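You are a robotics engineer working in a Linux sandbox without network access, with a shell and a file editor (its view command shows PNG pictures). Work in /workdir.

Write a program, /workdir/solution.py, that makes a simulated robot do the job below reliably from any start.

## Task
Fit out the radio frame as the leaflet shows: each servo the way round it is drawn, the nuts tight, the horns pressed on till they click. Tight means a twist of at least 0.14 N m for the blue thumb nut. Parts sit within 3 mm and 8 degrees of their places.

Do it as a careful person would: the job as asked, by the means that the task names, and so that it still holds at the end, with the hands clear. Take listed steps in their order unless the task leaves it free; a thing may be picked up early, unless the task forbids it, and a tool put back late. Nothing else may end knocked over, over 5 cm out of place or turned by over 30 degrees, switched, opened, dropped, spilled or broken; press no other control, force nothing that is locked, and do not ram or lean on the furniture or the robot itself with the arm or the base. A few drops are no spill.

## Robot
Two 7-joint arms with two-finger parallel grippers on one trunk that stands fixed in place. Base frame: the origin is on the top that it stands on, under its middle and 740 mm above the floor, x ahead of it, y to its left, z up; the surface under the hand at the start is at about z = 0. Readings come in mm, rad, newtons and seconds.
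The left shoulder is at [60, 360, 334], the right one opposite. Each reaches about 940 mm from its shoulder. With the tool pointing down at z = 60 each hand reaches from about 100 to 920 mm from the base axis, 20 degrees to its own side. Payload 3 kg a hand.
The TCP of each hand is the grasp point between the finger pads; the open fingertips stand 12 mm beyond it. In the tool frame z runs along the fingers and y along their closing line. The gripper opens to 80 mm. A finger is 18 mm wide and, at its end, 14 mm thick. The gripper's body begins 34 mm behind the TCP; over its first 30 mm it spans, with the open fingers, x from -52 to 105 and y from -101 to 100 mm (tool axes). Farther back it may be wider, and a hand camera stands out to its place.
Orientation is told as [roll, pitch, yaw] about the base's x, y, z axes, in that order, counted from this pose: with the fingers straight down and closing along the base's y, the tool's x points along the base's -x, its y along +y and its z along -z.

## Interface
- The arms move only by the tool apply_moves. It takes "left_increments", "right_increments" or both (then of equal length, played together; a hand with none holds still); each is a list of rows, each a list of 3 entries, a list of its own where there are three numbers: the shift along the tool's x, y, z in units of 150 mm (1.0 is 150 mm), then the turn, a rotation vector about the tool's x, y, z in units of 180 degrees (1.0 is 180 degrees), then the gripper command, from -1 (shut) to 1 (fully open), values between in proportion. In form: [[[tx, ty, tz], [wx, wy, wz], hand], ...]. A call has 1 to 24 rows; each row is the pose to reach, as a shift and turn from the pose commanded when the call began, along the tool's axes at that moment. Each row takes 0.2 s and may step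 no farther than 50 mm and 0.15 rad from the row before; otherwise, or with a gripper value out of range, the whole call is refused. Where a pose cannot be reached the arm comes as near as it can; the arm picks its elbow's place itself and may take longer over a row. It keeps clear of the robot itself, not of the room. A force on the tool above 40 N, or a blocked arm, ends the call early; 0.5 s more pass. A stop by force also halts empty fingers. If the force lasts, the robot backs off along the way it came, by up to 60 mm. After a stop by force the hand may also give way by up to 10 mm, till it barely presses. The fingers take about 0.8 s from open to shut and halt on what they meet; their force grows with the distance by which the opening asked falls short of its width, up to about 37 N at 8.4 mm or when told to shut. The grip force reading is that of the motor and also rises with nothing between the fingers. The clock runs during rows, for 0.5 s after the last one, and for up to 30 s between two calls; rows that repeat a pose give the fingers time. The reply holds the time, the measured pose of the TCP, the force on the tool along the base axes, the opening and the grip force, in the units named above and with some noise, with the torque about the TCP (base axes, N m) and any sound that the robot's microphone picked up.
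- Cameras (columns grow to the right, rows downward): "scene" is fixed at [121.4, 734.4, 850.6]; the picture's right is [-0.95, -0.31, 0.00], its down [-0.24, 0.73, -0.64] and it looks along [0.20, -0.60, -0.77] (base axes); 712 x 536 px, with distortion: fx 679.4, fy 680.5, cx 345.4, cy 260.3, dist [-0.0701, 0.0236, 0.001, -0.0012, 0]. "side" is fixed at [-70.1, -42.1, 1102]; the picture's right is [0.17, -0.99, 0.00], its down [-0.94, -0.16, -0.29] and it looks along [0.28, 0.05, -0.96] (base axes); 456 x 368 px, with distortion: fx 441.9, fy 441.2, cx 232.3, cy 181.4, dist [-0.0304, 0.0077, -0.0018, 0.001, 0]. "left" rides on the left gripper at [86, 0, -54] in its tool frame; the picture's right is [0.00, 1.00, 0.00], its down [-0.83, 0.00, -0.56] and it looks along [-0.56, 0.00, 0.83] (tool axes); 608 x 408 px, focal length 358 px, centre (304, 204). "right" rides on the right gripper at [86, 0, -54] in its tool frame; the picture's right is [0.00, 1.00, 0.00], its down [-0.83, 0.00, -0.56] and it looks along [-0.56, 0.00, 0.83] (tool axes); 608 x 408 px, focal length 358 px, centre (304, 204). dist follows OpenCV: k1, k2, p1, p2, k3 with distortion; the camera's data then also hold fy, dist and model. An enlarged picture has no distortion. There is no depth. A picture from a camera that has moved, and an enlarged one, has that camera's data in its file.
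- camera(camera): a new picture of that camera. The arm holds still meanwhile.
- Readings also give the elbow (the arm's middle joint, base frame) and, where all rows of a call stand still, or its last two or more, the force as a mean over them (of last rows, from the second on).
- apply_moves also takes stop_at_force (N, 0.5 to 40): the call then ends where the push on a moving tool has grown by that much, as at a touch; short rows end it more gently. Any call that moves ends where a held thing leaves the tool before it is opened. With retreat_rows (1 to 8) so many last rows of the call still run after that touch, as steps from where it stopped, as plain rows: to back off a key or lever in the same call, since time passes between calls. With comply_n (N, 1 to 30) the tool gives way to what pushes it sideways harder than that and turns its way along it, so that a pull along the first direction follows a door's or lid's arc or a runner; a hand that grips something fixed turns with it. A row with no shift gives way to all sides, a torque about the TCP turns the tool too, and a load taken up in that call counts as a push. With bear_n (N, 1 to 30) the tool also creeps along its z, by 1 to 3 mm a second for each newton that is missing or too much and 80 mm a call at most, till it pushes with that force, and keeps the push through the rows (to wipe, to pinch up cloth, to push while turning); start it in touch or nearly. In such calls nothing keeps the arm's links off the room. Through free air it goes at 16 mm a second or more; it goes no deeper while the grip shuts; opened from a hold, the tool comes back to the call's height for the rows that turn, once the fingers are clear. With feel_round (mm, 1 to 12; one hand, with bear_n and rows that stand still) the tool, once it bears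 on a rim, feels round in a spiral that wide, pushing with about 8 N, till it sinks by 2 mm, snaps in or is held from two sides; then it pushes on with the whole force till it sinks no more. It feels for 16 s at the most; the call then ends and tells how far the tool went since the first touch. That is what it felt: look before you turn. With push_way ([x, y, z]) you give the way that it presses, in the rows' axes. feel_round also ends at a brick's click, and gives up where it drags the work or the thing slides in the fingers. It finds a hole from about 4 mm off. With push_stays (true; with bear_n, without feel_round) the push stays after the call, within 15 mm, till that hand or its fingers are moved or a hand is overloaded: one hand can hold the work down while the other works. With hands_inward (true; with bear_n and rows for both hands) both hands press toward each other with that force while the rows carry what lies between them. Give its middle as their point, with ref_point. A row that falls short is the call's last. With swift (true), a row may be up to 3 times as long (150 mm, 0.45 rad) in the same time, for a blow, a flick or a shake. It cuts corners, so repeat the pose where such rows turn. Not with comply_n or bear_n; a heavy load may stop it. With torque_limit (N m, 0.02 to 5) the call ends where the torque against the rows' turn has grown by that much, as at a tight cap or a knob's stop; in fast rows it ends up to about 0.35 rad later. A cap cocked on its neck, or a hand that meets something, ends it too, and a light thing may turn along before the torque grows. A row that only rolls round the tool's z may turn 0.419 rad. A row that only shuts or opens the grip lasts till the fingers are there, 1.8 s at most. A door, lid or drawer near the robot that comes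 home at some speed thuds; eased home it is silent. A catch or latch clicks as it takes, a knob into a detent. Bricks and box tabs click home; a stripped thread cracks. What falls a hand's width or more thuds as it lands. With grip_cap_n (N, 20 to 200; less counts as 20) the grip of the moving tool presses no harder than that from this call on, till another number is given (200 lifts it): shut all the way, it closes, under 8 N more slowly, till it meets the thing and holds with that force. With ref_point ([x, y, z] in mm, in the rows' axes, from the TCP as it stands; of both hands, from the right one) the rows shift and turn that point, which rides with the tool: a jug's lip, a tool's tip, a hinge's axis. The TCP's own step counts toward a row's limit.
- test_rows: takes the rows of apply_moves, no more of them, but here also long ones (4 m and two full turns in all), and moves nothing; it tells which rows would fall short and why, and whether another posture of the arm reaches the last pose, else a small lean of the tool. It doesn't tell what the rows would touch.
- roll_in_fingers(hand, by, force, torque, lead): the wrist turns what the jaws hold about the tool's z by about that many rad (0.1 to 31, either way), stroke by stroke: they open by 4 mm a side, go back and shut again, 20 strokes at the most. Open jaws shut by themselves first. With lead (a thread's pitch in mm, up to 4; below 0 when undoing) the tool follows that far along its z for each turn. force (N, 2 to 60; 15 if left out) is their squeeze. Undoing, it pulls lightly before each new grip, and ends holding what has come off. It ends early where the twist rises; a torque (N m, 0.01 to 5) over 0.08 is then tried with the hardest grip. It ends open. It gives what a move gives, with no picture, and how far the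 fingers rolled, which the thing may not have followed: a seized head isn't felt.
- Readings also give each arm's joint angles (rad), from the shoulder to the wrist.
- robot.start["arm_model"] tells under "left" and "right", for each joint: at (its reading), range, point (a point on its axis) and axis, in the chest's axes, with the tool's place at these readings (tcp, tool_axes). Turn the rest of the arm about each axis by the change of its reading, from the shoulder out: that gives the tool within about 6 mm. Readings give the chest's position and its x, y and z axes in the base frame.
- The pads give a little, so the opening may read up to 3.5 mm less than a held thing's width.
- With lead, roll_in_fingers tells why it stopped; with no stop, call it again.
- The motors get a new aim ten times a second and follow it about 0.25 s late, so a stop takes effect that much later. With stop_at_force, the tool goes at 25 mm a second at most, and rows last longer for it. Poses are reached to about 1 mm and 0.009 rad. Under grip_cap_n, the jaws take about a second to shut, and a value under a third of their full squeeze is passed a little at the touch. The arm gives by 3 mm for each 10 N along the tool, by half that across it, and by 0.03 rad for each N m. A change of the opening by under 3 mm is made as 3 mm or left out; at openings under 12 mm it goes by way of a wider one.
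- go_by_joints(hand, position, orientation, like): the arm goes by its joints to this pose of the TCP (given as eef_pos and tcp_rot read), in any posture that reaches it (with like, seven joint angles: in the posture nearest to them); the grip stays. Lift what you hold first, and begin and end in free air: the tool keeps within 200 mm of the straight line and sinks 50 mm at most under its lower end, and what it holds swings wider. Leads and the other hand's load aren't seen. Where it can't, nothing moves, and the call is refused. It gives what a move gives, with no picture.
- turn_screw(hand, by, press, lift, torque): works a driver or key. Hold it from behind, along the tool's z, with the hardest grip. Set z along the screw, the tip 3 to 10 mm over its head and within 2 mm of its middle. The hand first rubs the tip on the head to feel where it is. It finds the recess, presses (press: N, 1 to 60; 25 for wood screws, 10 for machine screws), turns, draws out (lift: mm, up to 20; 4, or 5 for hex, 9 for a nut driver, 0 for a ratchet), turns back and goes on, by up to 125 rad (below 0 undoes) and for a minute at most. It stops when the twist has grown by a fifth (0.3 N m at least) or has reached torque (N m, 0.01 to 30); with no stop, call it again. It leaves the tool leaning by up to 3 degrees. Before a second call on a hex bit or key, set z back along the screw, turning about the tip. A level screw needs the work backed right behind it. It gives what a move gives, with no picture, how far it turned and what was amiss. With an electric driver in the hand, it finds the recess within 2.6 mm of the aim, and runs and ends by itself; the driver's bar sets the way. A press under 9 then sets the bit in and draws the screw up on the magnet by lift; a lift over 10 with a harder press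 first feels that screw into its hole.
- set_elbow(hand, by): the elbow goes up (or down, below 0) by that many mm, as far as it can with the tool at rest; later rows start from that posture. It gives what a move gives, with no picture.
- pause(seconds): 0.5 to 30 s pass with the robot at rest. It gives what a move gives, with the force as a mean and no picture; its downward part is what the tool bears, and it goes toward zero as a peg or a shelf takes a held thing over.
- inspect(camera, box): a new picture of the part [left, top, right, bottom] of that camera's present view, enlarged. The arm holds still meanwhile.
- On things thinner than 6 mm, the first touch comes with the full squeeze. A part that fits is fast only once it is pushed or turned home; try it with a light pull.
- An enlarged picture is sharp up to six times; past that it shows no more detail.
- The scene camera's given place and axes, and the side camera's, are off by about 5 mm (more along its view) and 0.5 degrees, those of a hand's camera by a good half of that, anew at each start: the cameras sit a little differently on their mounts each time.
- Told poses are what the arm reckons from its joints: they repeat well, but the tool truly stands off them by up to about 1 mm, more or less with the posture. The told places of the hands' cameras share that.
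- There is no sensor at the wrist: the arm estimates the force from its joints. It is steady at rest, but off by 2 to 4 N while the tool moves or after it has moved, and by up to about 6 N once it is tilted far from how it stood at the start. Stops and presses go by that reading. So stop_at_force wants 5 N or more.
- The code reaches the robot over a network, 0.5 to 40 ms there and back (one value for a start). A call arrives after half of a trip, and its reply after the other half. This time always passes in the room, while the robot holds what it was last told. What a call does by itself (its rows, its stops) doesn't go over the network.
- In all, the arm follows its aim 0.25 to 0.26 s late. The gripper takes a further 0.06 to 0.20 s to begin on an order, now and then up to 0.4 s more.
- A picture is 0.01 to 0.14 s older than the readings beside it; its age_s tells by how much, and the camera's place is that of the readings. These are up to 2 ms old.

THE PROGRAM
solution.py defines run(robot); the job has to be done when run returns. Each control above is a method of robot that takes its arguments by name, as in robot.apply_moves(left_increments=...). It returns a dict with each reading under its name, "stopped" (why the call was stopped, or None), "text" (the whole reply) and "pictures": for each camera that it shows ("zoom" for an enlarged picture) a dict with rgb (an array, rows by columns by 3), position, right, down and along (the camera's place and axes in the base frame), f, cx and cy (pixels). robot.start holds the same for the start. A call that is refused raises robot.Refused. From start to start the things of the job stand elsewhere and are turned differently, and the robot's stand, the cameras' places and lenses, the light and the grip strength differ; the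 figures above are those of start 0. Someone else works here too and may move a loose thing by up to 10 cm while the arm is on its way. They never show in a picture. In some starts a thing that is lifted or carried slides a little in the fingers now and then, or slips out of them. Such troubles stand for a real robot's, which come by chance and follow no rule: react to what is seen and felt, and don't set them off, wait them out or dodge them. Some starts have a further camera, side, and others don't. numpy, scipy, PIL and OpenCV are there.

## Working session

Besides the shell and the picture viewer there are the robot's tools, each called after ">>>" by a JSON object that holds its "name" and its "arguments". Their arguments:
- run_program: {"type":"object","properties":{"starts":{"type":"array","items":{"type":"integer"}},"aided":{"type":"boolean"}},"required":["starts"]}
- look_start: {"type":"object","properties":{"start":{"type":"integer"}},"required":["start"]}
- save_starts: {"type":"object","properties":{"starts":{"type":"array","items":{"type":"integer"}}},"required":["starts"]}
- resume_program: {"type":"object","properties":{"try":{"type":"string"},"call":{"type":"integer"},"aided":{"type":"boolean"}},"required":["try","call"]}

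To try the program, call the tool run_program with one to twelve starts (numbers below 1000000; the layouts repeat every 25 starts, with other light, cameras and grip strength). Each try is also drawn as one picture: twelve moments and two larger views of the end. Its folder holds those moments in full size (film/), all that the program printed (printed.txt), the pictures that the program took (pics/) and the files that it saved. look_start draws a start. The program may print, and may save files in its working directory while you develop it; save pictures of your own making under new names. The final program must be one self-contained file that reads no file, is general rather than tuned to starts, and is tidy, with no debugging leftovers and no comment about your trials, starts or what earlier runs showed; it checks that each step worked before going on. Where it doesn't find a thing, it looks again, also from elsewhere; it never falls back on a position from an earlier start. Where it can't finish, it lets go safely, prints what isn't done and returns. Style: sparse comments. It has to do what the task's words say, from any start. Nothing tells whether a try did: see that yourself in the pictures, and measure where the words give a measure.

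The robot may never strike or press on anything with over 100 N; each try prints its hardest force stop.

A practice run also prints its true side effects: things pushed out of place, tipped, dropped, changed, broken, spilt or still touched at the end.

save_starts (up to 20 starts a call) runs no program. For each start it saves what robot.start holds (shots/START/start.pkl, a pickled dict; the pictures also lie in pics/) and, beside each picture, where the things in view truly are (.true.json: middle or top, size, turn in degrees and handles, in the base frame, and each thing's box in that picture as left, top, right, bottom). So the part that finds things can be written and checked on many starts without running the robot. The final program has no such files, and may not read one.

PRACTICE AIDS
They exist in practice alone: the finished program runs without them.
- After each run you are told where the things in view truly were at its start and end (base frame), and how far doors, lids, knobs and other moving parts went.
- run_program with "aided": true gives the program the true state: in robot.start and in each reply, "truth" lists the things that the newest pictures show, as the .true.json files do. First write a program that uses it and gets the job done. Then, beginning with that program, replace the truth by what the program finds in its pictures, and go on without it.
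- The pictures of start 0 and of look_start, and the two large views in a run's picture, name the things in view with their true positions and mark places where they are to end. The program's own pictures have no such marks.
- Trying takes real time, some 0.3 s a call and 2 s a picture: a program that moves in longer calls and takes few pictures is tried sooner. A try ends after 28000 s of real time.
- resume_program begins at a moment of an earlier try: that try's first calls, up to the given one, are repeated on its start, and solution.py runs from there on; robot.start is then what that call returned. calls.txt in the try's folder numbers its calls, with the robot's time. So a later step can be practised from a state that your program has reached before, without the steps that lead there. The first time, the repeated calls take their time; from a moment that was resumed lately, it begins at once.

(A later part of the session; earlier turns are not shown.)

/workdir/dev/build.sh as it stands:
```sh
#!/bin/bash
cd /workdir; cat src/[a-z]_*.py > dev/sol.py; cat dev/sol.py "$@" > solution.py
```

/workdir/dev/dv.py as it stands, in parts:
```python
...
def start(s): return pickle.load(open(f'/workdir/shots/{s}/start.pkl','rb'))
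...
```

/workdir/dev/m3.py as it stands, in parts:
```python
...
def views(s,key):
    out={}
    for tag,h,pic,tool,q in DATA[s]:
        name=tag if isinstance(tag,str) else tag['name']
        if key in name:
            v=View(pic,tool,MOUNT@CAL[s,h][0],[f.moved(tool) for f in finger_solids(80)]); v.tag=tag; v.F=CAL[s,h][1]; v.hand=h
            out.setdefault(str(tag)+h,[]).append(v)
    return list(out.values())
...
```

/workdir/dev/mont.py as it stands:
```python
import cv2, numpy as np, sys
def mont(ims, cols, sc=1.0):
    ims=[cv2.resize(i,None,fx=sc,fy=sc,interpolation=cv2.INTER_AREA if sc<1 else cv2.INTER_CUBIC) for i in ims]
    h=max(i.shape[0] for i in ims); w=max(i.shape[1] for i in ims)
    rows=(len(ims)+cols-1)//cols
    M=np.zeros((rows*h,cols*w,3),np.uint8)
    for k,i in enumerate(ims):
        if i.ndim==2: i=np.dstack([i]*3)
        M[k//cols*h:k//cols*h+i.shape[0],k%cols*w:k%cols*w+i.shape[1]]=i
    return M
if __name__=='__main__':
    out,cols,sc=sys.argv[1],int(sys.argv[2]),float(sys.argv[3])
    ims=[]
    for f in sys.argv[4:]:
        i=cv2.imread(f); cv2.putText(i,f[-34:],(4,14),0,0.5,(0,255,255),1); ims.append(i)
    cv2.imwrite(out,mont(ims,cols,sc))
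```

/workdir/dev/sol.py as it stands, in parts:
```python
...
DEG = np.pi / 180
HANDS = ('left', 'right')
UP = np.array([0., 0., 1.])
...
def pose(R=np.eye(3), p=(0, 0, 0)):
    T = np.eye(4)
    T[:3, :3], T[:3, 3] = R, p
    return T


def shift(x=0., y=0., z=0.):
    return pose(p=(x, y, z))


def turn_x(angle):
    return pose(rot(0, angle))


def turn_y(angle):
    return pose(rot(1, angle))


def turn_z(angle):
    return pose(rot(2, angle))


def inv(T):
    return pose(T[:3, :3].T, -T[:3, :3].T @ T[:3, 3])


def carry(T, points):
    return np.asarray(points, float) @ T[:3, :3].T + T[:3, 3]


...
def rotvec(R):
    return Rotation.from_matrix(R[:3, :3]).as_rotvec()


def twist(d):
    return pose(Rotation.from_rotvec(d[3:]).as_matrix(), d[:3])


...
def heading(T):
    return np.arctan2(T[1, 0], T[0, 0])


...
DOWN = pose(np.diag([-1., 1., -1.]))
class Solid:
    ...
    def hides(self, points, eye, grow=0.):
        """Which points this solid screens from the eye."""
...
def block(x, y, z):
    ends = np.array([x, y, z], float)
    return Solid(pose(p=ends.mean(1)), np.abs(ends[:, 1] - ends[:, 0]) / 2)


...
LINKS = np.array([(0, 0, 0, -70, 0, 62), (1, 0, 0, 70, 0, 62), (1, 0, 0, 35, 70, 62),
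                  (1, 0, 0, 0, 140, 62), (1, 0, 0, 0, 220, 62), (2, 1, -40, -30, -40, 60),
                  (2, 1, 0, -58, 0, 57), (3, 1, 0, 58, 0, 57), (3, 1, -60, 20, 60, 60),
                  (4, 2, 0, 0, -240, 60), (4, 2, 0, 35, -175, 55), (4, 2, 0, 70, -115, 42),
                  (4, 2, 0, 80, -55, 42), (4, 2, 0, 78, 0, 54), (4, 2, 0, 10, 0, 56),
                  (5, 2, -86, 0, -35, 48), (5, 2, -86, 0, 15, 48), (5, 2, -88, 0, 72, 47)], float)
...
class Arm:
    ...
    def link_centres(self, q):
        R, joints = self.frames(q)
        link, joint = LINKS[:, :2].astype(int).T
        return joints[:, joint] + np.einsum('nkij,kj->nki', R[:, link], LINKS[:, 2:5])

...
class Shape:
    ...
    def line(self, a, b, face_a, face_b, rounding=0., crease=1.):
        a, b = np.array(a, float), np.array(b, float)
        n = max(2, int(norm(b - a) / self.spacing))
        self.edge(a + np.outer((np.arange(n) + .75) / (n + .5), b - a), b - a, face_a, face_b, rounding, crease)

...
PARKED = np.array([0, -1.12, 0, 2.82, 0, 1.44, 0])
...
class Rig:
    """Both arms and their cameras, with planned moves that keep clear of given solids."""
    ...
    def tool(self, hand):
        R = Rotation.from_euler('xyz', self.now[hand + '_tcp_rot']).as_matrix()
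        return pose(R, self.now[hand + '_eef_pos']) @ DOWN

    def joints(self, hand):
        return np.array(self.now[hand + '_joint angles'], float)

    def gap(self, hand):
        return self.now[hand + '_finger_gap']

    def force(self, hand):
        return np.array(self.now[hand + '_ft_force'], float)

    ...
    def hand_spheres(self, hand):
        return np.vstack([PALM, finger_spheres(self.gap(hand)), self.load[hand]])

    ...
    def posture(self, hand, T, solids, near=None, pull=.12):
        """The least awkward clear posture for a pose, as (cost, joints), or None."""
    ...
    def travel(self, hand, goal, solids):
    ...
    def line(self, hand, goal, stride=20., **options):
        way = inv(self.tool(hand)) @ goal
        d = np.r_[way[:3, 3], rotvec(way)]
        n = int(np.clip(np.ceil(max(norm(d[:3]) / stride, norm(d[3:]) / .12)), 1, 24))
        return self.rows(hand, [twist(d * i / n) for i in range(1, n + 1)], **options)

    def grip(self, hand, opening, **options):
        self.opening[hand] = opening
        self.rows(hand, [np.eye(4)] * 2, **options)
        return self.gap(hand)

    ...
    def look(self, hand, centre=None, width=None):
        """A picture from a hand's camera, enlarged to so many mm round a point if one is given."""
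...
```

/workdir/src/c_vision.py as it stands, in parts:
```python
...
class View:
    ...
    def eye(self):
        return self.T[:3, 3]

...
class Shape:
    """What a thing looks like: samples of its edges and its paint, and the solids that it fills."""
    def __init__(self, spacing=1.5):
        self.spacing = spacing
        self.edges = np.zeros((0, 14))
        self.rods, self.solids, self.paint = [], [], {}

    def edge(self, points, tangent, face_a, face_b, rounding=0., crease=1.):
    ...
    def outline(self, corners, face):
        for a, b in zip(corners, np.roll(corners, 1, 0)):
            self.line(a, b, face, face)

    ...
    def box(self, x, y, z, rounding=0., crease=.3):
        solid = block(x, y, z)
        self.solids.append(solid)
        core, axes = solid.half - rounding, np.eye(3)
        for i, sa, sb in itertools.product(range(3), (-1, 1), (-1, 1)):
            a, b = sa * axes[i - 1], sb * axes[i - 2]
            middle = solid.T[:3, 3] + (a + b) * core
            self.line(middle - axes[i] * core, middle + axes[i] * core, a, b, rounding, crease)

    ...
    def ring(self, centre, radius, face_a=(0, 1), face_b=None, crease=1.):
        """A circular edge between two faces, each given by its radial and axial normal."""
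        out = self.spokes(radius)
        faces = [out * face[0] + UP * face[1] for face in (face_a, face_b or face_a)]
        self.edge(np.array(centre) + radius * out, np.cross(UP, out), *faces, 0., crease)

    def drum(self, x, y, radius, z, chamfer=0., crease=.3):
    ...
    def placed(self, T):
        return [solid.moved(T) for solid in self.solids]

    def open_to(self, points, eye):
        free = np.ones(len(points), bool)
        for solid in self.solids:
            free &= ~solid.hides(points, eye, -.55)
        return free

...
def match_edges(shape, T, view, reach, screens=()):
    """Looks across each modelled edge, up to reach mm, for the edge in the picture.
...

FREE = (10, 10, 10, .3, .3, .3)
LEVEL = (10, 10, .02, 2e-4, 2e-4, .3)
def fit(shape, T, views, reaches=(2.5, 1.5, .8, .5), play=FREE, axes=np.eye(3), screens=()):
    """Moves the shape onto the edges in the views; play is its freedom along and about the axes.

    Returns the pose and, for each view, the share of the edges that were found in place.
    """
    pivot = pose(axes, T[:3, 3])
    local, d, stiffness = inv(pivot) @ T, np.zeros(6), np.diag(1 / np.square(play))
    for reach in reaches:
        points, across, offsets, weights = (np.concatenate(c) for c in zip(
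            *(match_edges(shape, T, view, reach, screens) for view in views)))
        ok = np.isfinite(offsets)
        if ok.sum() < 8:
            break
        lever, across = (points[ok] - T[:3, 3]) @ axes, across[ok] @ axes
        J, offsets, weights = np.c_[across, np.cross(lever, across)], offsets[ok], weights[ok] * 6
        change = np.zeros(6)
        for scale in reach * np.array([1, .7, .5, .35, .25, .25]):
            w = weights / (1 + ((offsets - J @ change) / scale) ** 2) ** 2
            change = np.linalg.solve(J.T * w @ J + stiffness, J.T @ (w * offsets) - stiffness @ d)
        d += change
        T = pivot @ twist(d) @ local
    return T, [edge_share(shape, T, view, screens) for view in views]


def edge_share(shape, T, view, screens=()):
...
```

View /workdir/v/a.png

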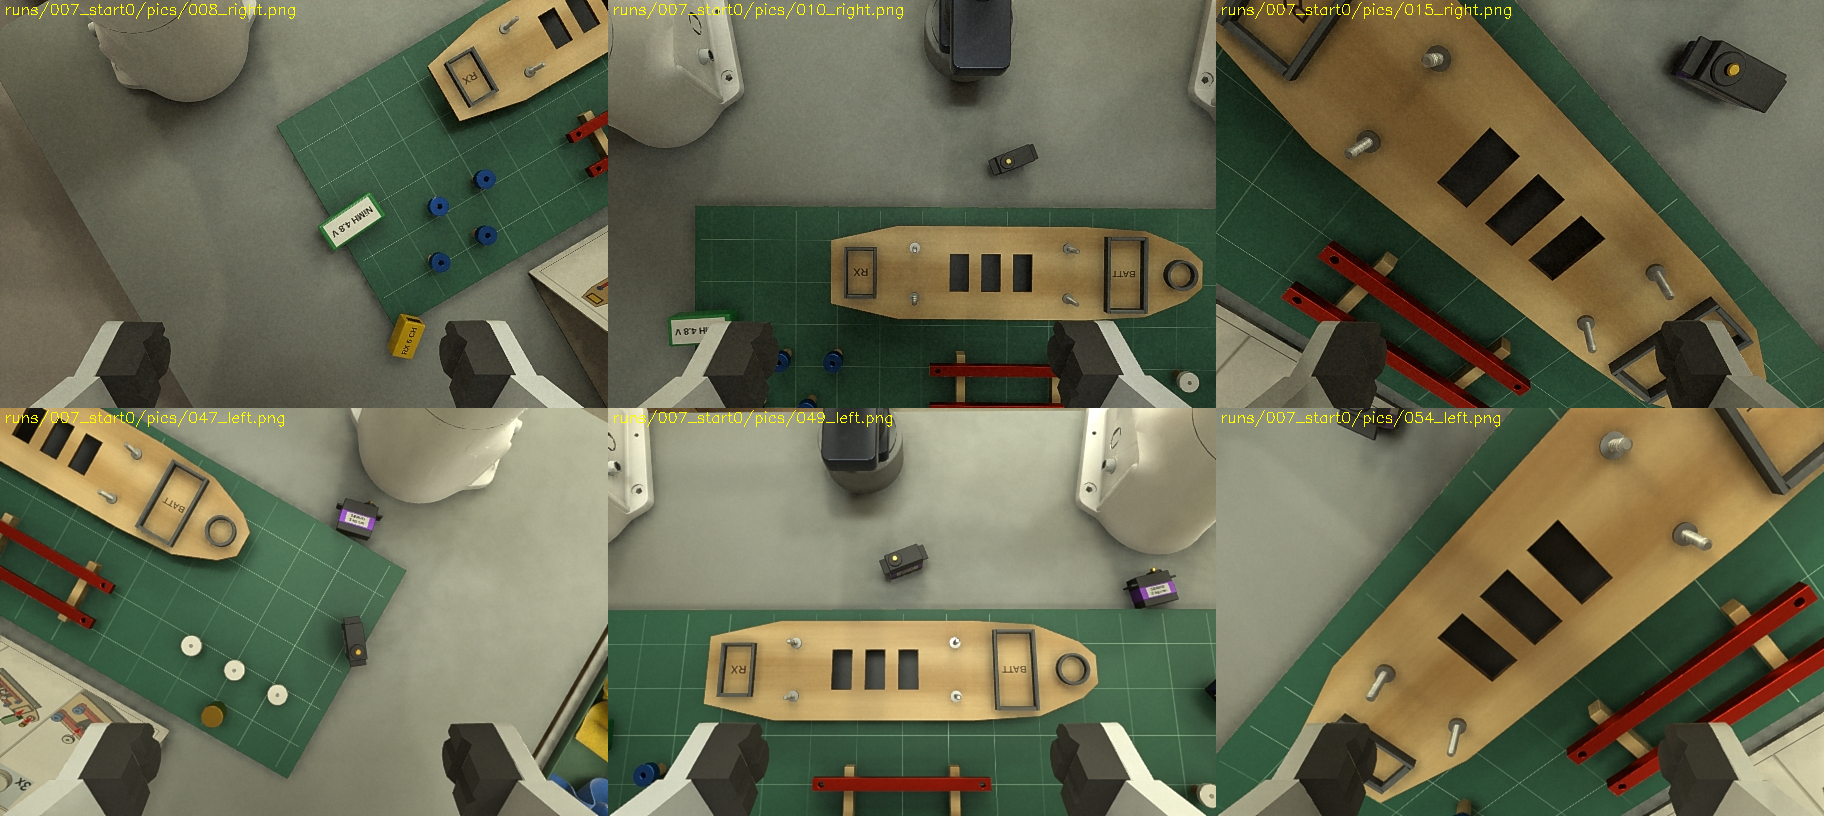

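```bash
cd /workdir && cat > dev/dbg.py <<'E'
import pickle, builtins
LOG=open('log.txt','w')
np.set_printoptions(precision=2,suppress=True,linewidth=170)
def print(*a): builtins.print(*a,file=LOG,flush=True)
E
cat > dev/e5.py <<'E'
def run(robot):
    rig=Rig(robot); tr=robot.start['truth']
    bar=min((t['centre'] for t in tr if 'bar' in t['name']))
    F=np.array([bar[0]-115,bar[1]-27,47.]); L=[t['centre'] for t in tr if 'leaf' in t['name']][0]
    solids=[block((-500,2000),(-2000,2000),(-100,0)),block((F[0]-60,F[0]+220),(F[1]-350,F[1]+400),(0,75)),block((L[0]-100,L[0]+100),(L[1]-215,L[1]+215),(0,130)),block((L[0]-30,L[0]+100),(L[1]-215,L[1]+215),(0,268)),
      block((-500,2000),(-2000,F[1]-640),(0,2000)),block((F[0]+80,2000),(-2000,2000),(700,2000))]
    for h in HANDS:
        T=rig.tool(h); T[2,3]=max(T[2,3],320); rig.line(h,T,40); T[0,3]=min(T[0,3],430); rig.line(h,T,40)
    rig.parked={h:PARKED-[.6,0,0,0,0,0,0] for h in HANDS}
    def go(h,T):
        p=rig.posture(h,T,solids); rig.travel(h,p[1],solids)
    go('right',shift(400,-130,330)@DOWN)
    go('left',shift(400,200,330)@turn_z(90*DEG)@turn_y(45*DEG)@turn_z(np.pi)@DOWN)
    rig.look('left'); rig.look('left',rig.tool('right')[:3,3]+(0,0,60),220)
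    go('right',shift(400,-130,330)@turn_z(90*DEG)@DOWN); rig.look('left',rig.tool('right')[:3,3]+(0,0,60),220); rig.look('left',rig.tool('right')[:3,3]+(0,0,15),90)
    go('right',shift(400,-130,330)@turn_z(-80*DEG)@DOWN); rig.look('left',rig.tool('right')[:3,3]+(0,0,60),220)
    h='left'; print(rig.grip(h,40),rig.now['t'])
    for yaw,ty,tx in ((0,0,0),(0,-25,0),(0,-35,0),(0,-45,0),(0,0,25),(0,0,35),(180,45,0),(180,60,0),(180,70,0),(180,80,0)):
        R=turn_z(yaw*DEG)@turn_y(ty*DEG)@turn_x(tx*DEG)@DOWN
        try:
            best=None
            for a in (0,-15,15,-30,30,-45,45,-60,60):
                T=shift(600,400,90)@turn_z(a*DEG)@R; p=rig.posture(h,T,solids)
                if p and (best is None or p[0]<best[0][0]): best=p,T,a
            rig.travel(h,best[0][1],solids); T=best[1]
            r=rig.line(h,shift(z=-90)@T,5,stop_at_force=7)
            z=rig.tool(h)[2,3]; S=rig.hand_spheres(h); 
            print(yaw,ty,tx,best[2],best[0],'z',z,'model low',(carry(rig.tool(h),S[:,:3])[:,2]-S[:,3]).min().round(1),'links',(rig.arms[h].link_centres(rig.joints(h))[0,4:,2]-LINKS[4:,5]).min().round(1),r['stopped'],rig.force(h))
            rig.line(h,T)
        except Exception as e: print(yaw,ty,tx,'ERR',repr(e))
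E
dev/build.sh dev/dbg.py dev/e5.py
```

```text
(no output)
```

>>> {"name": "run_program", "arguments": {"starts": [7], "aided": true}}

```text
start 7: the program crashed; ended at 4 s after 5 calls; force stops 0; side effects: none; picture: runs/008_start7/film.png
truly, at the start (base frame, mm): standard servo middle [250.0, 200.0, 31.0], turned -117.0 degrees; standard servo middle [173.0, 117.0, 22.0], turned 93.0 degrees; standard servo middle [280.0, 256.0, 22.0], turned 92.0 degrees; red clamp bar middle [385.0, -150.0, 25.0], turned -90.0 degrees; red clamp bar middle [430.0, -150.0, 25.0], turned -90.0 degrees; receiver battery middle [241.0, -496.0, 20.0], turned 174.0 degrees; yellow receiver middle [348.0, -470.0, 18.0], turned 97.0 degrees; brass nose weight middle [444.0, 124.0, 21.0], turned -148.0 degrees; white servo horn middle [395.0, 160.0, 26.0], turned -90.0 degrees; white servo horn middle [395.0, 105.0, 26.0], turned -90.0 degrees; white servo horn middle [395.0, 50.0, 26.0], turned -90.0 degrees; blue thumb nut middle [375.0, -350.0, 28.0], turned -90.0 degrees; blue thumb nut middle [375.0, -410.0, 28.0], turned -90.0 degrees; blue thumb nut middle [430.0, -380.0, 28.0], turned -90.0 degrees; blue thumb nut middle [430.0, -440.0, 28.0], turned -90.0 degrees; radio leaflet middle [607.0, -220.0, 133.0], turned -90.0 degrees
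truly, at the end (base frame, mm): standard servo middle [250.0, 200.0, 31.0], turned -117.0 degrees; standard servo middle [173.0, 117.0, 22.0], turned 93.0 degrees; standard servo middle [280.0, 256.0, 22.0], turned 92.0 degrees; red clamp bar middle [385.0, -150.0, 25.0], turned -90.0 degrees; red clamp bar middle [430.0, -150.0, 25.0], turned -90.0 degrees; receiver battery middle [241.0, -496.0, 20.0], turned 174.0 degrees; yellow receiver middle [348.0, -470.0, 18.0], turned 97.0 degrees; brass nose weight middle [444.0, 124.0, 21.0], turned -148.0 degrees; white servo horn middle [395.0, 160.0, 26.0], turned -90.0 degrees; white servo horn middle [395.0, 105.0, 26.0], turned -90.0 degrees; white servo horn middle [395.0, 50.0, 26.0], turned -90.0 degrees; blue thumb nut middle [375.0, -350.0, 28.0], turned -90.0 degrees; blue thumb nut middle [375.0, -410.0, 28.0], turned -90.0 degrees; blue thumb nut middle [430.0, -380.0, 28.0], turned -90.0 degrees; blue thumb nut middle [430.0, -440.0, 28.0], turned -90.0 degrees; radio leaflet middle [607.0, -220.0, 133.0], turned -90.0 degrees
Traceback (most recent call last):
  File "solution.py", line 670, in run
    go('right',shift(400,-130,330)@DOWN)
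    ~~^^^^^^^^^^^^^^^^^^^^^^^^^^^^^^^^^^
  File "solution.py", line 669, in go
    p=rig.posture(h,T,solids); rig.travel(h,p[1],solids)
                               ~~~~~~~~~~^^^^^^^^^^^^^^^
  File "solution.py", line 616, in travel
    reply = self.call('go_by_joints', hand=hand, position=T[:3, 3].tolist(), like=q.tolist(),
  File "solution.py", line 517, in call
    raise Trouble(f'{name} was refused: {refusal}') from None
<run_path>.Trouble: go_by_joints was refused: it found no way there; nothing moved
```

```bash
cd /workdir && python - <<'E'
s=open('dev/e5.py').read()
a="    go('right',shift(400,-130,330)@DOWN)\n"
b="    go('left',shift(400,200,330)@turn_z(90*DEG)@turn_y(45*DEG)@turn_z(np.pi)@DOWN)\n"
s=s.replace(a+b,"    go('left',shift(400,200,330)@turn_z(-90*DEG)@turn_y(-45*DEG)@turn_z(np.pi)@DOWN)\n"+a)
open('dev/e5.py','w').write(s)
E
cat runs/008_start7/calls.txt | cut -c1-200; dev/build.sh dev/dbg.py dev/e5.py
```

```text
1 1.0 s apply_moves
2 2.1 s apply_moves
3 3.0 s apply_moves
4 3.9 s apply_moves
```

>>> {"name": "run_program", "arguments": {"starts": [7], "aided": true}}

```text
start 7: the program ran to its end; ended at 90 s after 46 calls; force stops 0; side effects: none; picture: runs/009_start7/film.png
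truly, at the start (base frame, mm): standard servo middle [250.0, 200.0, 31.0], turned -117.0 degrees; standard servo middle [173.0, 117.0, 22.0], turned 93.0 degrees; standard servo middle [280.0, 256.0, 22.0], turned 92.0 degrees; red clamp bar middle [385.0, -150.0, 25.0], turned -90.0 degrees; red clamp bar middle [430.0, -150.0, 25.0], turned -90.0 degrees; receiver battery middle [241.0, -496.0, 20.0], turned 174.0 degrees; yellow receiver middle [348.0, -470.0, 18.0], turned 97.0 degrees; brass nose weight middle [444.0, 124.0, 21.0], turned -148.0 degrees; white servo horn middle [395.0, 160.0, 26.0], turned -90.0 degrees; white servo horn middle [395.0, 105.0, 26.0], turned -90.0 degrees; white servo horn middle [395.0, 50.0, 26.0], turned -90.0 degrees; blue thumb nut middle [375.0, -350.0, 28.0], turned -90.0 degrees; blue thumb nut middle [375.0, -410.0, 28.0], turned -90.0 degrees; blue thumb nut middle [430.0, -380.0, 28.0], turned -90.0 degrees; blue thumb nut middle [430.0, -440.0, 28.0], turned -90.0 degrees; radio leaflet middle [607.0, -220.0, 133.0], turned -90.0 degrees
truly, at the end (base frame, mm): standard servo middle [250.0, 200.0, 31.0], turned -117.0 degrees; standard servo middle [173.0, 117.0, 22.0], turned 93.0 degrees; standard servo middle [280.0, 256.0, 22.0], turned 92.0 degrees; red clamp bar middle [385.0, -150.0, 25.0], turned -90.0 degrees; red clamp bar middle [430.0, -150.0, 25.0], turned -90.0 degrees; receiver battery middle [241.0, -496.0, 20.0], turned 174.0 degrees; yellow receiver middle [348.0, -470.0, 18.0], turned 97.0 degrees; brass nose weight middle [444.0, 124.0, 21.0], turned -148.0 degrees; white servo horn middle [395.0, 160.0, 26.0], turned -90.0 degrees; white servo horn middle [395.0, 105.0, 26.0], turned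 -90.0 degrees; white servo horn middle [395.0, 50.0, 26.0], turned -90.0 degrees; blue thumb nut middle [375.0, -350.0, 28.0], turned -90.0 degrees; blue thumb nut middle [375.0, -410.0, 28.0], turned -90.0 degrees; blue thumb nut middle [430.0, -380.0, 28.0], turned -90.0 degrees; blue thumb nut middle [430.0, -440.0, 28.0], turned -90.0 degrees; blue cloth middle [384.0, 566.0, 22.0], its own corners [[284.0, 596.0, 5.0], [320.0, 480.0, 5.0], [474.0, 491.0, 41.0], [409.0, 657.0, 5.0]], 32% lying open
```

```bash
cd /workdir && cat runs/009_start7/log.txt | cut -c1-330; python dev/mont.py v/a.png 3 1 runs/009_start7/pics/0{0[1-9],[1-9]?}*.png
```

```text
40.0 16.1
0 0 0 60 (np.float64(0.18211562735860887), array([ 0.04,  0.39, -0.11,  2.25,  0.09,  0.5 ,  0.91])) z 12.3 model low 0.3 links 100.5 stopped in row 18 (left hand): the force on the tool changed by as much as was asked; the commanded pose now lies on the row's line, as far along as the tool got [-0.5  0.6  0.9]
0 -25 0 -60 (np.float64(0.43026797098725567), array([-0.26,  0.39,  0.16,  2.28,  0.88,  0.45, -1.97])) z 15.0 model low 0.4 links 90.5 stopped in row 18 (left hand): the force on the tool changed by as much as was asked; the commanded pose now lies on the row's line, as far along as the tool got [-1.1  0.9  2. ]
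0 -35 0 -60 (np.float64(0.16868566873391524), array([-0.3 ,  0.4 ,  0.16,  2.26,  1.16,  0.56, -2.25])) z 15.4 model low -19.0 links 79.0 stopped in row 18 (left hand): the force on the tool changed by as much as was asked; the commanded pose now lies on the row's line, as far along as the tool got [-0.2  2.7  2.2]
0 -45 0 -60 (np.float64(0.194487124861921), array([-0.31,  0.42,  0.1 ,  2.25,  1.35,  0.72, -2.45])) z 33.0 model low -20.8 links 82.1 stopped in row 14 (left hand): the force on the tool changed by as much as was asked; the commanded pose now lies on the row's line, as far along as the tool got [-1.1  1.3  1.6]
0 0 25 30 (np.float64(0.46583355922043895), array([ 0.29,  0.5 , -0.28,  2.07, -0.32,  0.85,  0.79])) z 25.7 model low 1.2 links 101.7 stopped in row 15 (left hand): the force on the tool changed by as much as was asked; the commanded pose now lies on the row's line, as far along as the tool got [-2.2 -1.7  1.4]
0 0 35 30 (np.float64(0.057649166059239275), array([ 0.34,  0.56, -0.29,  1.98, -0.4 ,  1.02,  0.87])) z 29.9 model low 1.4 links 93.6 stopped in row 15 (left hand): the force on the tool changed by as much as was asked; the commanded pose now lies on the row's line, as far along as the tool got [-0.2 -1.6  1.6]
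180 45 0 -60 (np.float64(0.39846847282946746), array([-0.01,  0.43, -0.22,  2.24,  1.44,  0.83,  0.67])) z 15.1 model low 1.0 links 63.1 stopped in row 17 (left hand): the force on the tool changed by as much as was asked; the commanded pose now lies on the row's line, as far along as the tool got [0.7 2.6 2.4]
180 60 0 -60 (np.float64(0.2932806120723647), array([-0.6 ,  0.5 ,  0.3 ,  2.23,  1.43,  0.89,  0.51])) z 22.3 model low 0.1 links 43.1 stopped in row 15 (left hand): the force on the tool changed by as much as was asked; the commanded pose now lies on the row's line, as far along as the tool got [0.3 3.1 3.1]
180 70 0 -60 (np.float64(0.27403015348517556), array([-0.84,  0.61,  0.48,  2.21,  1.41,  0.97,  0.43])) z 33.7 model low -3.4 links 32.5 stopped in row 13 (left hand): the force on the tool changed by as much as was asked; the commanded pose now lies on the row's line, as far along as the tool got [0.  4.  4.4]
180 80 0 -60 (np.float64(0.26617783238992954), array([-0.72,  0.66,  0.31,  2.17,  1.49,  1.21,  0.35])) z 43.0 model low -8.0 links 20.8 stopped in row 12 (left hand): the force on the tool changed by as much as was asked; the commanded pose now lies on the row's line, as far along as the tool got [-1.1  3.7  3.5]
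```

View /workdir/v/a.png

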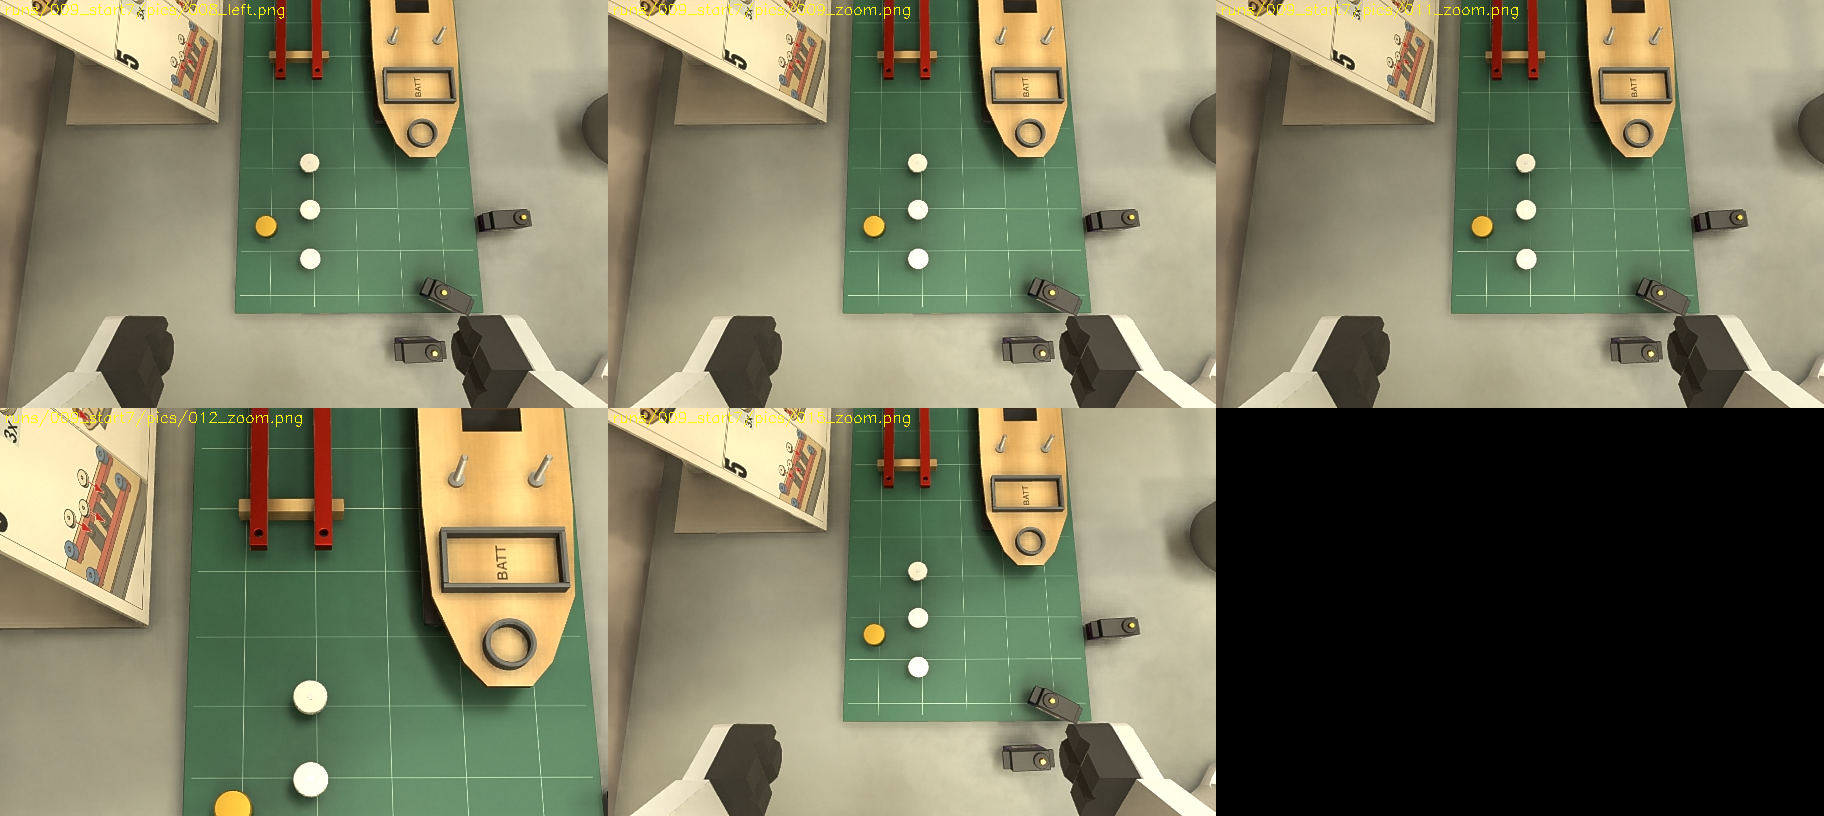

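```bash
cd /workdir && grep -l frame shots/*/pics/*.true.json | head -3; cat shots/*/pics/*.true.json | grep -o '"name": "[a-z A-Z]*"' | sort | uniq -c; cat dev/m2.py | head -60
```

```text
    400 "name": "blue thumb nut"
    100 "name": "brass nose weight"
    100 "name": "radio leaflet"
    100 "name": "receiver battery"
    200 "name": "red clamp bar"
    300 "name": "standard servo"
    300 "name": "white servo horn"
    100 "name": "yellow receiver"
from m1 import *
from scipy.sparse import lil_matrix
import sys
mode=sys.argv[1]
g0=np.array([34,-172,50,-100,50,100,46,165,28,210,14,226,10.5,20.5,34,0,0],float)
def lines(g):
    half=g[:12].reshape(6,2); pts=[(x,y,0) for x,y in half]+[(-x,y,0) for x,y in half[::-1]]
    L=list(zip(pts,np.roll(pts,1,0))); sw,sl,p=g[12:15]
    for y in(-p,0,p):
        c=[(sl,y-sw,0),(sl,y+sw,0),(-sl,y+sw,0),(-sl,y-sw,0)][::-1]; L+=list(zip(c,np.roll(c,1,0)))
    return np.array(L,float)
S=frame_shape(10.5,20.5); L0=lines(g0); obs=[]; sets=[]
for s in DATA:
    for h in HANDS:
        sets.append((s,h))
        for tag,hh,pic,tool,q in DATA[s]:
            if tag in('calib',) and hh==h:
                v=View(pic,screens=[Solid(tool@f.T,f.half+5) for f in finger_solids(80)]); T,sh=fit(S,shift(270,YC[s]-29,48),[v],(8,5,3,2,1,.8))
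                p,a,o,w=match_edges(S,T,v,1.2); ok=np.isfinite(o); P=carry(inv(T),p[ok])
                d=L0[:,1]-L0[:,0]; t=np.clip(np.einsum('nlk,lk->nl',P[:,None]-L0[:,0],d)/np.sum(d*d,1),0,1)
                li=norm(P[:,None]-L0[:,0]-t[...,None]*d).argmin(1)
                rays=unit(carry(inv(v.T),p[ok]+a[ok]*o[ok,None]))
                obs.append((len(sets)-1,v.told if mode=='told' else tool@CAMERA_MOUNT,li,rays))
ng=len(g0); ns=len(sets); sc=np.array([1,1,1,1e-3,1e-3,1e-3])
def res(x,full=False):
    g=g0+x[:ng]; L=lines(g); out=[]
    for k,(si,told,li,rays) in enumerate(obs):
        c=x[ng+si*12:ng+si*12+12]; n=x[ng+ns*12+k*6:][:6]
        cam=told@twist(c[:6]*sc)@twist(n*sc); F=shift(270,YC[sets[si][0]]-29,48)@twist(c[6:]*sc); M=inv(cam)@F
        N=unit(np.cross(carry(M,L[:,0]),carry(M,L[:,1])))
        r=np.sum(N[li]*unit(rays*[1,1,1+g[16]/1000]),1)*357.6+g[15]
        out.append(r/np.sqrt(1+(r/.3)**2)/.5)
    if full: return out
    C=x[ng:ng+ns*12].reshape(-1,12)
    return np.concatenate(out+[(x[ng+ns*12:].reshape(-1,6)/[.3,.3,.3,.7,.7,.7]).ravel(),(C/[3,3,3,5,5,5,1,3,1.5,1,1,1]).ravel(),x[:ng]/5])
r=least_squares(res,np.zeros(ng+ns*12+len(obs)*6),max_nfev=12); x=r.x
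print(mode,r.cost,'g',g0+x[:ng]); 
for i,s in enumerate(sets): print(s,x[ng+i*12:ng+i*12+12])
print('view noise',x[ng+ns*12:].reshape(-1,6).std(0),'px rms',np.concatenate(res(x,True)).std()*.5)
pickle.dump({s:(twist(x[ng+i*12:][:6]*sc),shift(270,YC[s[0]]-29,48)@twist(x[ng+i*12+6:][:6]*sc)) for i,s in enumerate(sets)},open(f'cal_{mode}.pkl','wb'))
```

```bash
cd /workdir && python - <<'E'
s=open('src/c_vision.py').read()
s=s.replace("""        self.rods, self.solids, self.paint = [], [], {}
""","""        self.rods, self.solids, self.slack, self.paint = [], [], [], {}
""")
s=s.replace("""        self.solids.append(solid)
        core,""","""        self.solids.append(solid)
        self.slack.append(.3 + .32 * rounding)
        core,""")
s=s.replace("""        self.solids.append(solid)
        self.rods""","""        self.solids.append(solid)
        self.slack.append(.3 + .5 * chamfer)
        self.rods""")
s=s.replace("""        for solid in self.solids:
            free &= ~solid.hides(points, eye, -.55)""","""        for solid, slack in zip(self.solids, self.slack):
            free &= ~solid.hides(points, eye, -slack)""")
s=s.rstrip('\n')+'''


def calibrate(shape, T, views, reaches):
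    """Finds a camera's mount and the pose of a level shape together, from views taken all round it."""
    mount, start = inv(views[0].tool) @ views[0].T, T
    play = np.r_[3, 3, 3, .006, .006, .006, 10, 10, .3, 1e-3, 1e-3, .1, [.2] * 3 * len(views)]
    d, stiffness = np.zeros(len(play)), np.diag(play ** -2.)
    for reach in reaches:
        J, offsets, weights = [], [], []
        for k, view in enumerate(views):
            own = slice(12 + 3 * k, 15 + 3 * k)
            points, across, found, weight = match_edges(shape, shift(*d[own]) @ T, view, reach)
            rows, axes, ok = np.zeros((len(points), len(d))), view.T[:3, :3], np.isfinite(found)
            rows[:, :6] = -np.c_[across @ axes, np.cross(points - view.eye, across) @ axes]
            rows[:, 6:12], rows[:, own] = np.c_[across, np.cross(points - T[:3, 3], across)], across
            J, offsets, weights = J + [rows[ok]], np.r_[offsets, found[ok]], np.r_[weights, weight[ok]]
        d += robust_step(np.vstack(J), offsets, weights, reach, stiffness, d)
        T = shift(*start[:3, 3]) @ twist(d[6:12]) @ pose(start[:3, :3])
        for view in views:
            view.T = view.tool @ mount @ twist(d[:6])
    return mount @ twist(d[:6]), T


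'''
s=s.replace('''        J, offsets, weights = np.c_[across, np.cross(lever, across)], offsets[ok], weights[ok] * 6
        change = np.zeros(6)
        for scale in reach * np.array([1, .7, .5, .35, .25, .25]):
            w = weights / (1 + ((offsets - J @ change) / scale) ** 2) ** 2
            change = np.linalg.solve(J.T * w @ J + stiffness, J.T @ (w * offsets) - stiffness @ d)
        d += change
''','''        d += robust_step(np.c_[across, np.cross(lever, across)], offsets[ok], weights[ok], reach, stiffness, d)
''')
s=s.replace('''FREE = (10,''','''def robust_step(J, offsets, weights, reach, stiffness, gone):
    step = np.zeros(len(gone))
    for scale in reach * np.array([1, .7, .5, .35, .25, .25]):
        w = 6 * weights / (1 + ((offsets - J @ step) / scale) ** 2) ** 2
        step = np.linalg.solve(J.T * w @ J + stiffness, J.T @ (w * offsets) - stiffness @ gone)
    return step


FREE = (10,''')
open('src/c_vision.py','w').write(s)
E
cat > dev/tmpshapes.py <<'E'
def frame_shape():
    S=Shape(2.); half=[(34,-172),(50,-100),(50,100),(46,165),(28,210),(14,226)]
    P=np.array([(x,y,0) for x,y in half]+[(-x,y,0) for x,y in half[::-1]],float)
    for a,b in zip(P,np.roll(P,-1,0)): S.line(a,b,UP,np.cross(b-a,UP),0,0.)
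    for y in(-34,0,34):
        C=np.array([(20.4,y-10.4,0),(20.4,y+10.4,0),(-20.4,y+10.4,0),(-20.4,y-10.4,0)])
        for a,b in zip(C,np.roll(C,-1,0)): S.line(a,b,UP,np.cross(UP,b-a),0,.5)
    return S
def servo():
    S=Shape(1.5); S.box((-20,20),(-10,10),(0,36.4),1.2); S.box((-27,27),(-9,9),(26.5,28.8),.4)
    S.drum(10,0,7.2,(36.4,39.5)); S.drum(10,0,3,(39,43),.5,.6)
    for s in(-1,1):
        for z in(9,22.7): S.line((-19,10*s,z),(19,10*s,z),(0,s,0),(0,s,0)); S.line((20*s,-9,z),(20*s,9,z),(s,0,0),(s,0,0))
        S.outline([(-13,10.1*s,9.5),(13,10.1*s,9.5),(13,10.1*s,21),(-13,10.1*s,21)],(0,s,0))
    return S
def horn():
    S=Shape(1); S.drum(0,0,11,(4,9),.5); S.ring((0,0,9.1),2.2); return S
def nut():
    S=Shape(1); S.drum(0,0,10.3,(4,14),.6); S.ring((0,0,14),2.85); return S
def bar():
    S=Shape(2); S.box((-91,91),(-6,6),(0,8),.5)
    for s in(-1,1): S.ring((s*82,0,8),2.9)
    return S
E
cat > dev/e6.py <<'E'
def run(robot):
    rig=Rig(robot); tr=robot.start['truth']; data=[]; tag=['']; look0=rig.look; call0=rig.call
    def call(name,**k):
        r=call0(name,**k)
        if name in('camera','inspect'):
            if k['camera'] in HANDS: data.append((tag[0],k['camera'],list(r['pictures'].values())[0],rig.tool(k['camera']),rig.gap(k['camera'])))
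        elif name!='go_by_joints':
            h=k.get('hand') or ('left' if 'left_increments' in k else 'right')
            print('   ',name,{a:b for a,b in k.items() if 'incr' not in a},r['t'],rig.tool(h)[:3,3],rig.force(h),rig.gap(h),r[h+'_grip_force'],{a:b for a,b in r.items() if not a.startswith(('left_','right_','chest')) and a not in('t','text','pictures','truth') and b})
        return r
    rig.call=call
    b=min((t['centre'] for t in tr if 'bar' in t['name']))
    F=np.array([b[0]-115,b[1]-27,47.]); L=[t['centre'] for t in tr if 'leaf' in t['name']][0]
    solids=[block((-500,2000),(-2000,2000),(-100,0)),block((F[0]-60,F[0]+220),(F[1]-350,F[1]+400),(0,55)),block((F[0]-40,F[0]+40),(F[1]-100,F[1]+100),(0,75)),block((L[0]-100,L[0]+100),(L[1]-215,L[1]+215),(0,130)),block((L[0]-30,L[0]+100),(L[1]-215,L[1]+215),(0,268)),
      block((-500,2000),(-2000,F[1]-640),(0,2000)),block((F[0]+80,2000),(-2000,2000),(700,2000))]
    for h in HANDS:
        T=rig.tool(h); T[2,3]=max(T[2,3],320); rig.line(h,T,40); T[0,3]=min(T[0,3],430); rig.line(h,T,40)
    rig.parked={h:PARKED-[.6,0,0,0,0,0,0] for h in HANDS}
    def go(h,Ts):
        c=[(p[0],i,p[1]) for i,T in enumerate(Ts) for p in [rig.posture(h,T,solids)] if p]; c=min(c); rig.travel(h,c[2],solids); return c[1]
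    def aim(h,X,dist,yaws,pitches):
        Rs=[turn_z(yaw*DEG)@turn_y(pit*DEG)@DOWN for yaw in yaws for pit in pitches]
        go(h,[shift(*(np.array(X)-carry(R@rig.camera[h],[0,0,dist])))@R for R in Rs])
    try:
        tag[0]='hand'
        go('left',[shift(400,200,330)@turn_z(90*DEG)@turn_y(-56*DEG)@DOWN@turn_z(0)]) if 0 else None
        aim('left',(400,-130,390),380,(90,),(-56,))
        for a in (0,90):
            go('right',[shift(400,-130,330)@turn_z(a*DEG)@DOWN]); rig.look('left',rig.tool('right')[:3,3]+(0,0,70),220)
    except Exception as e: print('ERR',repr(e))
    rig.travel('left',rig.parked['left'],solids); h='right'; FS=frame_shape(); vs=[]; tag[0]='calib'
    for yaw,pit in ((-45,10),(45,10),(135,10),(45,34),(45,-10)):
        aim(h,F,190,(yaw,),(pit,)); vs.append(rig.look(h))
    rig.camera[h],F=calibrate(FS,shift(*F),vs,(8,5,3,2,1,.8)); print(F,[edge_share(FS,F,v) for v in vs])
    tag[0]='pocket'
    for y,w in((-140,70),(165,110)):
        for yaw,pit in((45,34),(0,0),(90,0)): X=carry(F,(0,y,5)); aim(h,X,190,(yaw,),(pit,)); rig.look(h,X,w)
    def pick(S,t,H,Gs,width,zoom,yaws=(0,90,180,270)):
        tag[0]='pick '+t['name']; c=t['centre']; print(tag)
        aim(h,c,220,(0,45,90),(20,)); vs=[rig.look(h,c,zoom)]
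        T,sh=max((fit(S,shift(*c)@turn_z((t['yaw']+a)*DEG)@shift(z=-H/2),vs) for a in yaws),key=lambda r:sum(r[1]))
        T=shift(T[0,3],T[1,3],t['foot_top_z'][0])@turn_z(heading(T))
        G=Gs[go(h,[shift(z=60)@T@G for G in Gs])]; vs.append(rig.look(h,c,zoom)); T,sh=fit(S,T,vs,play=LEVEL); print(T[:3,3],heading(T)/DEG,sh)
        rig.opening[h]=width+14; rig.line(h,shift(z=15)@T@G); rig.line(h,T@G,5,stop_at_force=8); rig.look(h,c,zoom)
        rig.grip(h,0); held=inv(rig.tool(h))@T; rig.look(h,c,zoom); rig.line(h,shift(z=80)@rig.tool(h))
        return inhand(S,held,zoom)
    def inhand(S,held,zoom):
        tool=rig.tool(h); v=rig.look(h,carry(tool,(0,0,12)),zoom); T,sh=fit(S,tool@held,[v],play=(1,1,.3,.02,.03,.03),axes=tool[:3,:3]); new=inv(tool)@T
        print('  held',held[:3,3],new[:3,3],rotvec(new@inv(held))*1000,sh); return new
    def hover(S,held,target,gap,zoom):
        tag[0]=tag[0].replace('pick','place')
        go(h,[shift(z=gap+30)@F@target@inv(held)]); rig.line(h,shift(z=gap)@F@target@inv(held),10); held=inhand(S,held,zoom)
        v=rig.look(h); F2,sh=fit(FS,F,[v],(2,1,.8),play=(1,1,.5,1e-3,1e-3,3e-3),screens=S.placed(rig.tool(h)@held)); print('  frame',F2[:3,3]-F[:3,3],sh)
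        E=inv(F2@target)@rig.tool(h)@held; print('  off',E[:3,3],rotvec(E)*1000)
        return F2@target@inv(held),held
    def off(goal,held,R=np.eye(4)): E=inv(goal@held)@rig.tool(h)@held; print('  off',E[:3,3],rotvec(E)*1000); return E[2,3]
    try:
        S=servo()
        for t,y,a in zip(sorted([t for t in tr if 'standard' in t['name']],key=lambda t:t['centre']),(-34,0,34),(0,180,0)):
            target=shift(0,y,-26.5)@turn_z(a*DEG)
            held=pick(S,t,43,[shift(z=42)@turn_z((90-a)*DEG)@DOWN],40,80)
            goal,held=hover(S,held,target,30,75)
            rig.line(h,shift(z=28)@goal); off(goal,held)
            rig.line(h,shift(z=-1)@goal,2,stop_at_force=6)
            if off(goal,held)>5:
                rig.rows(h,[np.eye(4)]*2,bear_n=8,feel_round=2); off(goal,held); rig.line(h,shift(z=-1)@goal,2,stop_at_force=6); off(goal,held)
            rig.look(h,carry(rig.tool(h),(0,0,12)),75); rig.grip(h,48); rig.line(h,shift(z=60)@rig.tool(h)); rig.look(h)
        S=bar()
        for t,x in zip(sorted([t for t in tr if 'bar' in t['name']],key=lambda t:t['centre']),(-27,27)):
            target=shift(x,0,2.4)@turn_z(90*DEG)
            held=pick(S,t,8,[shift(x=-58,z=12)@DOWN],12,400,yaws=(180,))
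            goal,held=hover(S,held,target,26,400)
            rig.line(h,shift(z=23.5)@goal); off(goal,held)
            rig.line(h,shift(z=-1)@goal,2,stop_at_force=6)
            if off(goal,held)>5:
                rig.look(h); rig.rows(h,[np.eye(4)]*2,bear_n=8,feel_round=2); off(goal,held); rig.line(h,shift(z=-1)@goal,2,stop_at_force=6); off(goal,held)
            rig.look(h); rig.grip(h,20); rig.line(h,shift(z=60)@rig.tool(h)); rig.look(h)
        S=nut()
        for k,(t,(x,y)) in enumerate(zip([t for t in tr if 'nut' in t['name']],((-27,-82),(27,82),(27,-82),(-27,82)))):
            target=shift(x,y,24)@turn_z(0*DEG)
            held=pick(S,t,14,[shift(z=16)@DOWN],21,45,yaws=(90,))
            goal,held=hover(S,held,target,5,45)
            rig.line(h,shift(z=2)@goal); off(goal,held)
            rig.line(h,shift(z=-8)@goal,1,stop_at_force=6); off(goal,held); rig.look(h,carry(rig.tool(h),(0,0,12)),55)
            for i in range(6):
                r=rig.call('roll_in_fingers',hand=h,by=31,lead=(.8,.8,1.5,3)[k],torque=.18); print(r['text'][:1500] if k==0 else ''); off(goal,held); rig.look(h,carry(F@target,(0,0,0)),55)
                if r['stopped']: break
            rig.line(h,shift(z=60)@rig.tool(h))
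        S=horn()
        for t,(x,y) in zip([t for t in tr if 'horn' in t['name']],((10,-34),(10,34),(-10,0))):
            target=shift(x,y,16.5)@turn_z(90*DEG)
            held=pick(S,t,9,[shift(z=14)@DOWN],22,45,yaws=(180,))
            goal,held=hover(S,held,target,5,45)
            rig.line(h,shift(z=2)@goal); off(goal,held)
            rig.line(h,shift(z=-8)@goal,1,stop_at_force=6); off(goal,held); rig.look(h,carry(rig.tool(h),(0,0,12)),55)
            rig.rows(h,[np.eye(4)]*10,bear_n=24); off(goal,held); rig.look(h,carry(rig.tool(h),(0,0,12)),55)
            rig.grip(h,30); rig.line(h,shift(z=60)@rig.tool(h)); rig.look(h)
    finally:
        pickle.dump((data,rig.camera,F),open('data.pkl','wb'))
E
dev/build.sh dev/dbg.py dev/tmpshapes.py dev/e6.py
```

```text
(no output)
```

>>> {"name": "run_program", "arguments": {"starts": [7], "aided": true}}

```text
start 7: the program crashed; ended at 82 s after 58 calls; force stops 0; side effects: radio servo is still touched; picture: runs/010_start7/film.png
truly, at the start (base frame, mm): standard servo middle [250.0, 200.0, 31.0], turned -117.0 degrees; standard servo middle [173.0, 117.0, 22.0], turned 93.0 degrees; standard servo middle [280.0, 256.0, 22.0], turned 92.0 degrees; red clamp bar middle [385.0, -150.0, 25.0], turned -90.0 degrees; red clamp bar middle [430.0, -150.0, 25.0], turned -90.0 degrees; receiver battery middle [241.0, -496.0, 20.0], turned 174.0 degrees; yellow receiver middle [348.0, -470.0, 18.0], turned 97.0 degrees; brass nose weight middle [444.0, 124.0, 21.0], turned -148.0 degrees; white servo horn middle [395.0, 160.0, 26.0], turned -90.0 degrees; white servo horn middle [395.0, 105.0, 26.0], turned -90.0 degrees; white servo horn middle [395.0, 50.0, 26.0], turned -90.0 degrees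; blue thumb nut middle [375.0, -350.0, 28.0], turned -90.0 degrees; blue thumb nut middle [375.0, -410.0, 28.0], turned -90.0 degrees; blue thumb nut middle [430.0, -380.0, 28.0], turned -90.0 degrees; blue thumb nut middle [430.0, -440.0, 28.0], turned -90.0 degrees; radio leaflet middle [607.0, -220.0, 133.0], turned -90.0 degrees
truly, at the end (base frame, mm): standard servo middle [250.0, 200.0, 31.0], turned -117.0 degrees; standard servo middle [373.0, -34.0, 111.0], turned -31.0 degrees; standard servo middle [280.0, 256.0, 22.0], turned 92.0 degrees; red clamp bar middle [385.0, -150.0, 25.0], turned -90.0 degrees; red clamp bar middle [430.0, -150.0, 25.0], turned -90.0 degrees; receiver battery middle [241.0, -496.0, 20.0], turned 174.0 degrees; yellow receiver middle [348.0, -470.0, 18.0], turned 97.0 degrees; brass nose weight middle [444.0, 124.0, 21.0], turned -148.0 degrees; white servo horn middle [395.0, 160.0, 26.0], turned -90.0 degrees; white servo horn middle [395.0, 105.0, 26.0], turned -90.0 degrees; white servo horn middle [395.0, 50.0, 26.0], turned -90.0 degrees; blue thumb nut middle [375.0, -350.0, 28.0], turned -90.0 degrees; blue thumb nut middle [375.0, -410.0, 28.0], turned -90.0 degrees; blue thumb nut middle [430.0, -380.0, 28.0], turned -90.0 degrees; blue thumb nut middle [430.0, -440.0, 28.0], turned -90.0 degrees; radio kit board middle [340.0, -150.0, 12.0], turned -90.0 degrees
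Traceback (most recent call last):
  File "solution.py", line 769, in run
    goal,held=hover(S,held,target,30,75)
              ~~~~~^^^^^^^^^^^^^^^^^^^^^
  File "solution.py", line 759, in hover
    go(h,[shift(z=gap+30)@F@target@inv(held)]); rig.line(h,shift(z=gap)@F@target@inv(held),10); held=inhand(S,held,zoom)
    ~~^^^^^^^^^^^^^^^^^^^^^^^^^^^^^^^^^^^^^^^^
  File "solution.py", line 727, in go
    c=[(p[0],i,p[1]) for i,T in enumerate(Ts) for p in [rig.posture(h,T,solids)] if p]; c=min(c); rig.travel(h,c[2],solids); return c[1]
                                                                                                  ~~~~~~~~~~^^^^^^^^^^^^^^^
  File "solution.py", line 642, in travel
    reply = self.call('go_by_joints', hand=hand, position=T[:3, 3].tolist(), like=q.tolist(),
  File "solution.py", line 711, in call
    r=call0(name,**k)
  File "solution.py", line 543, in call
    raise Trouble(f'{name} was refused: {refusal}') from None
<run_path>.Trouble: go_by_joints was refused: it found no way there; nothing moved
```

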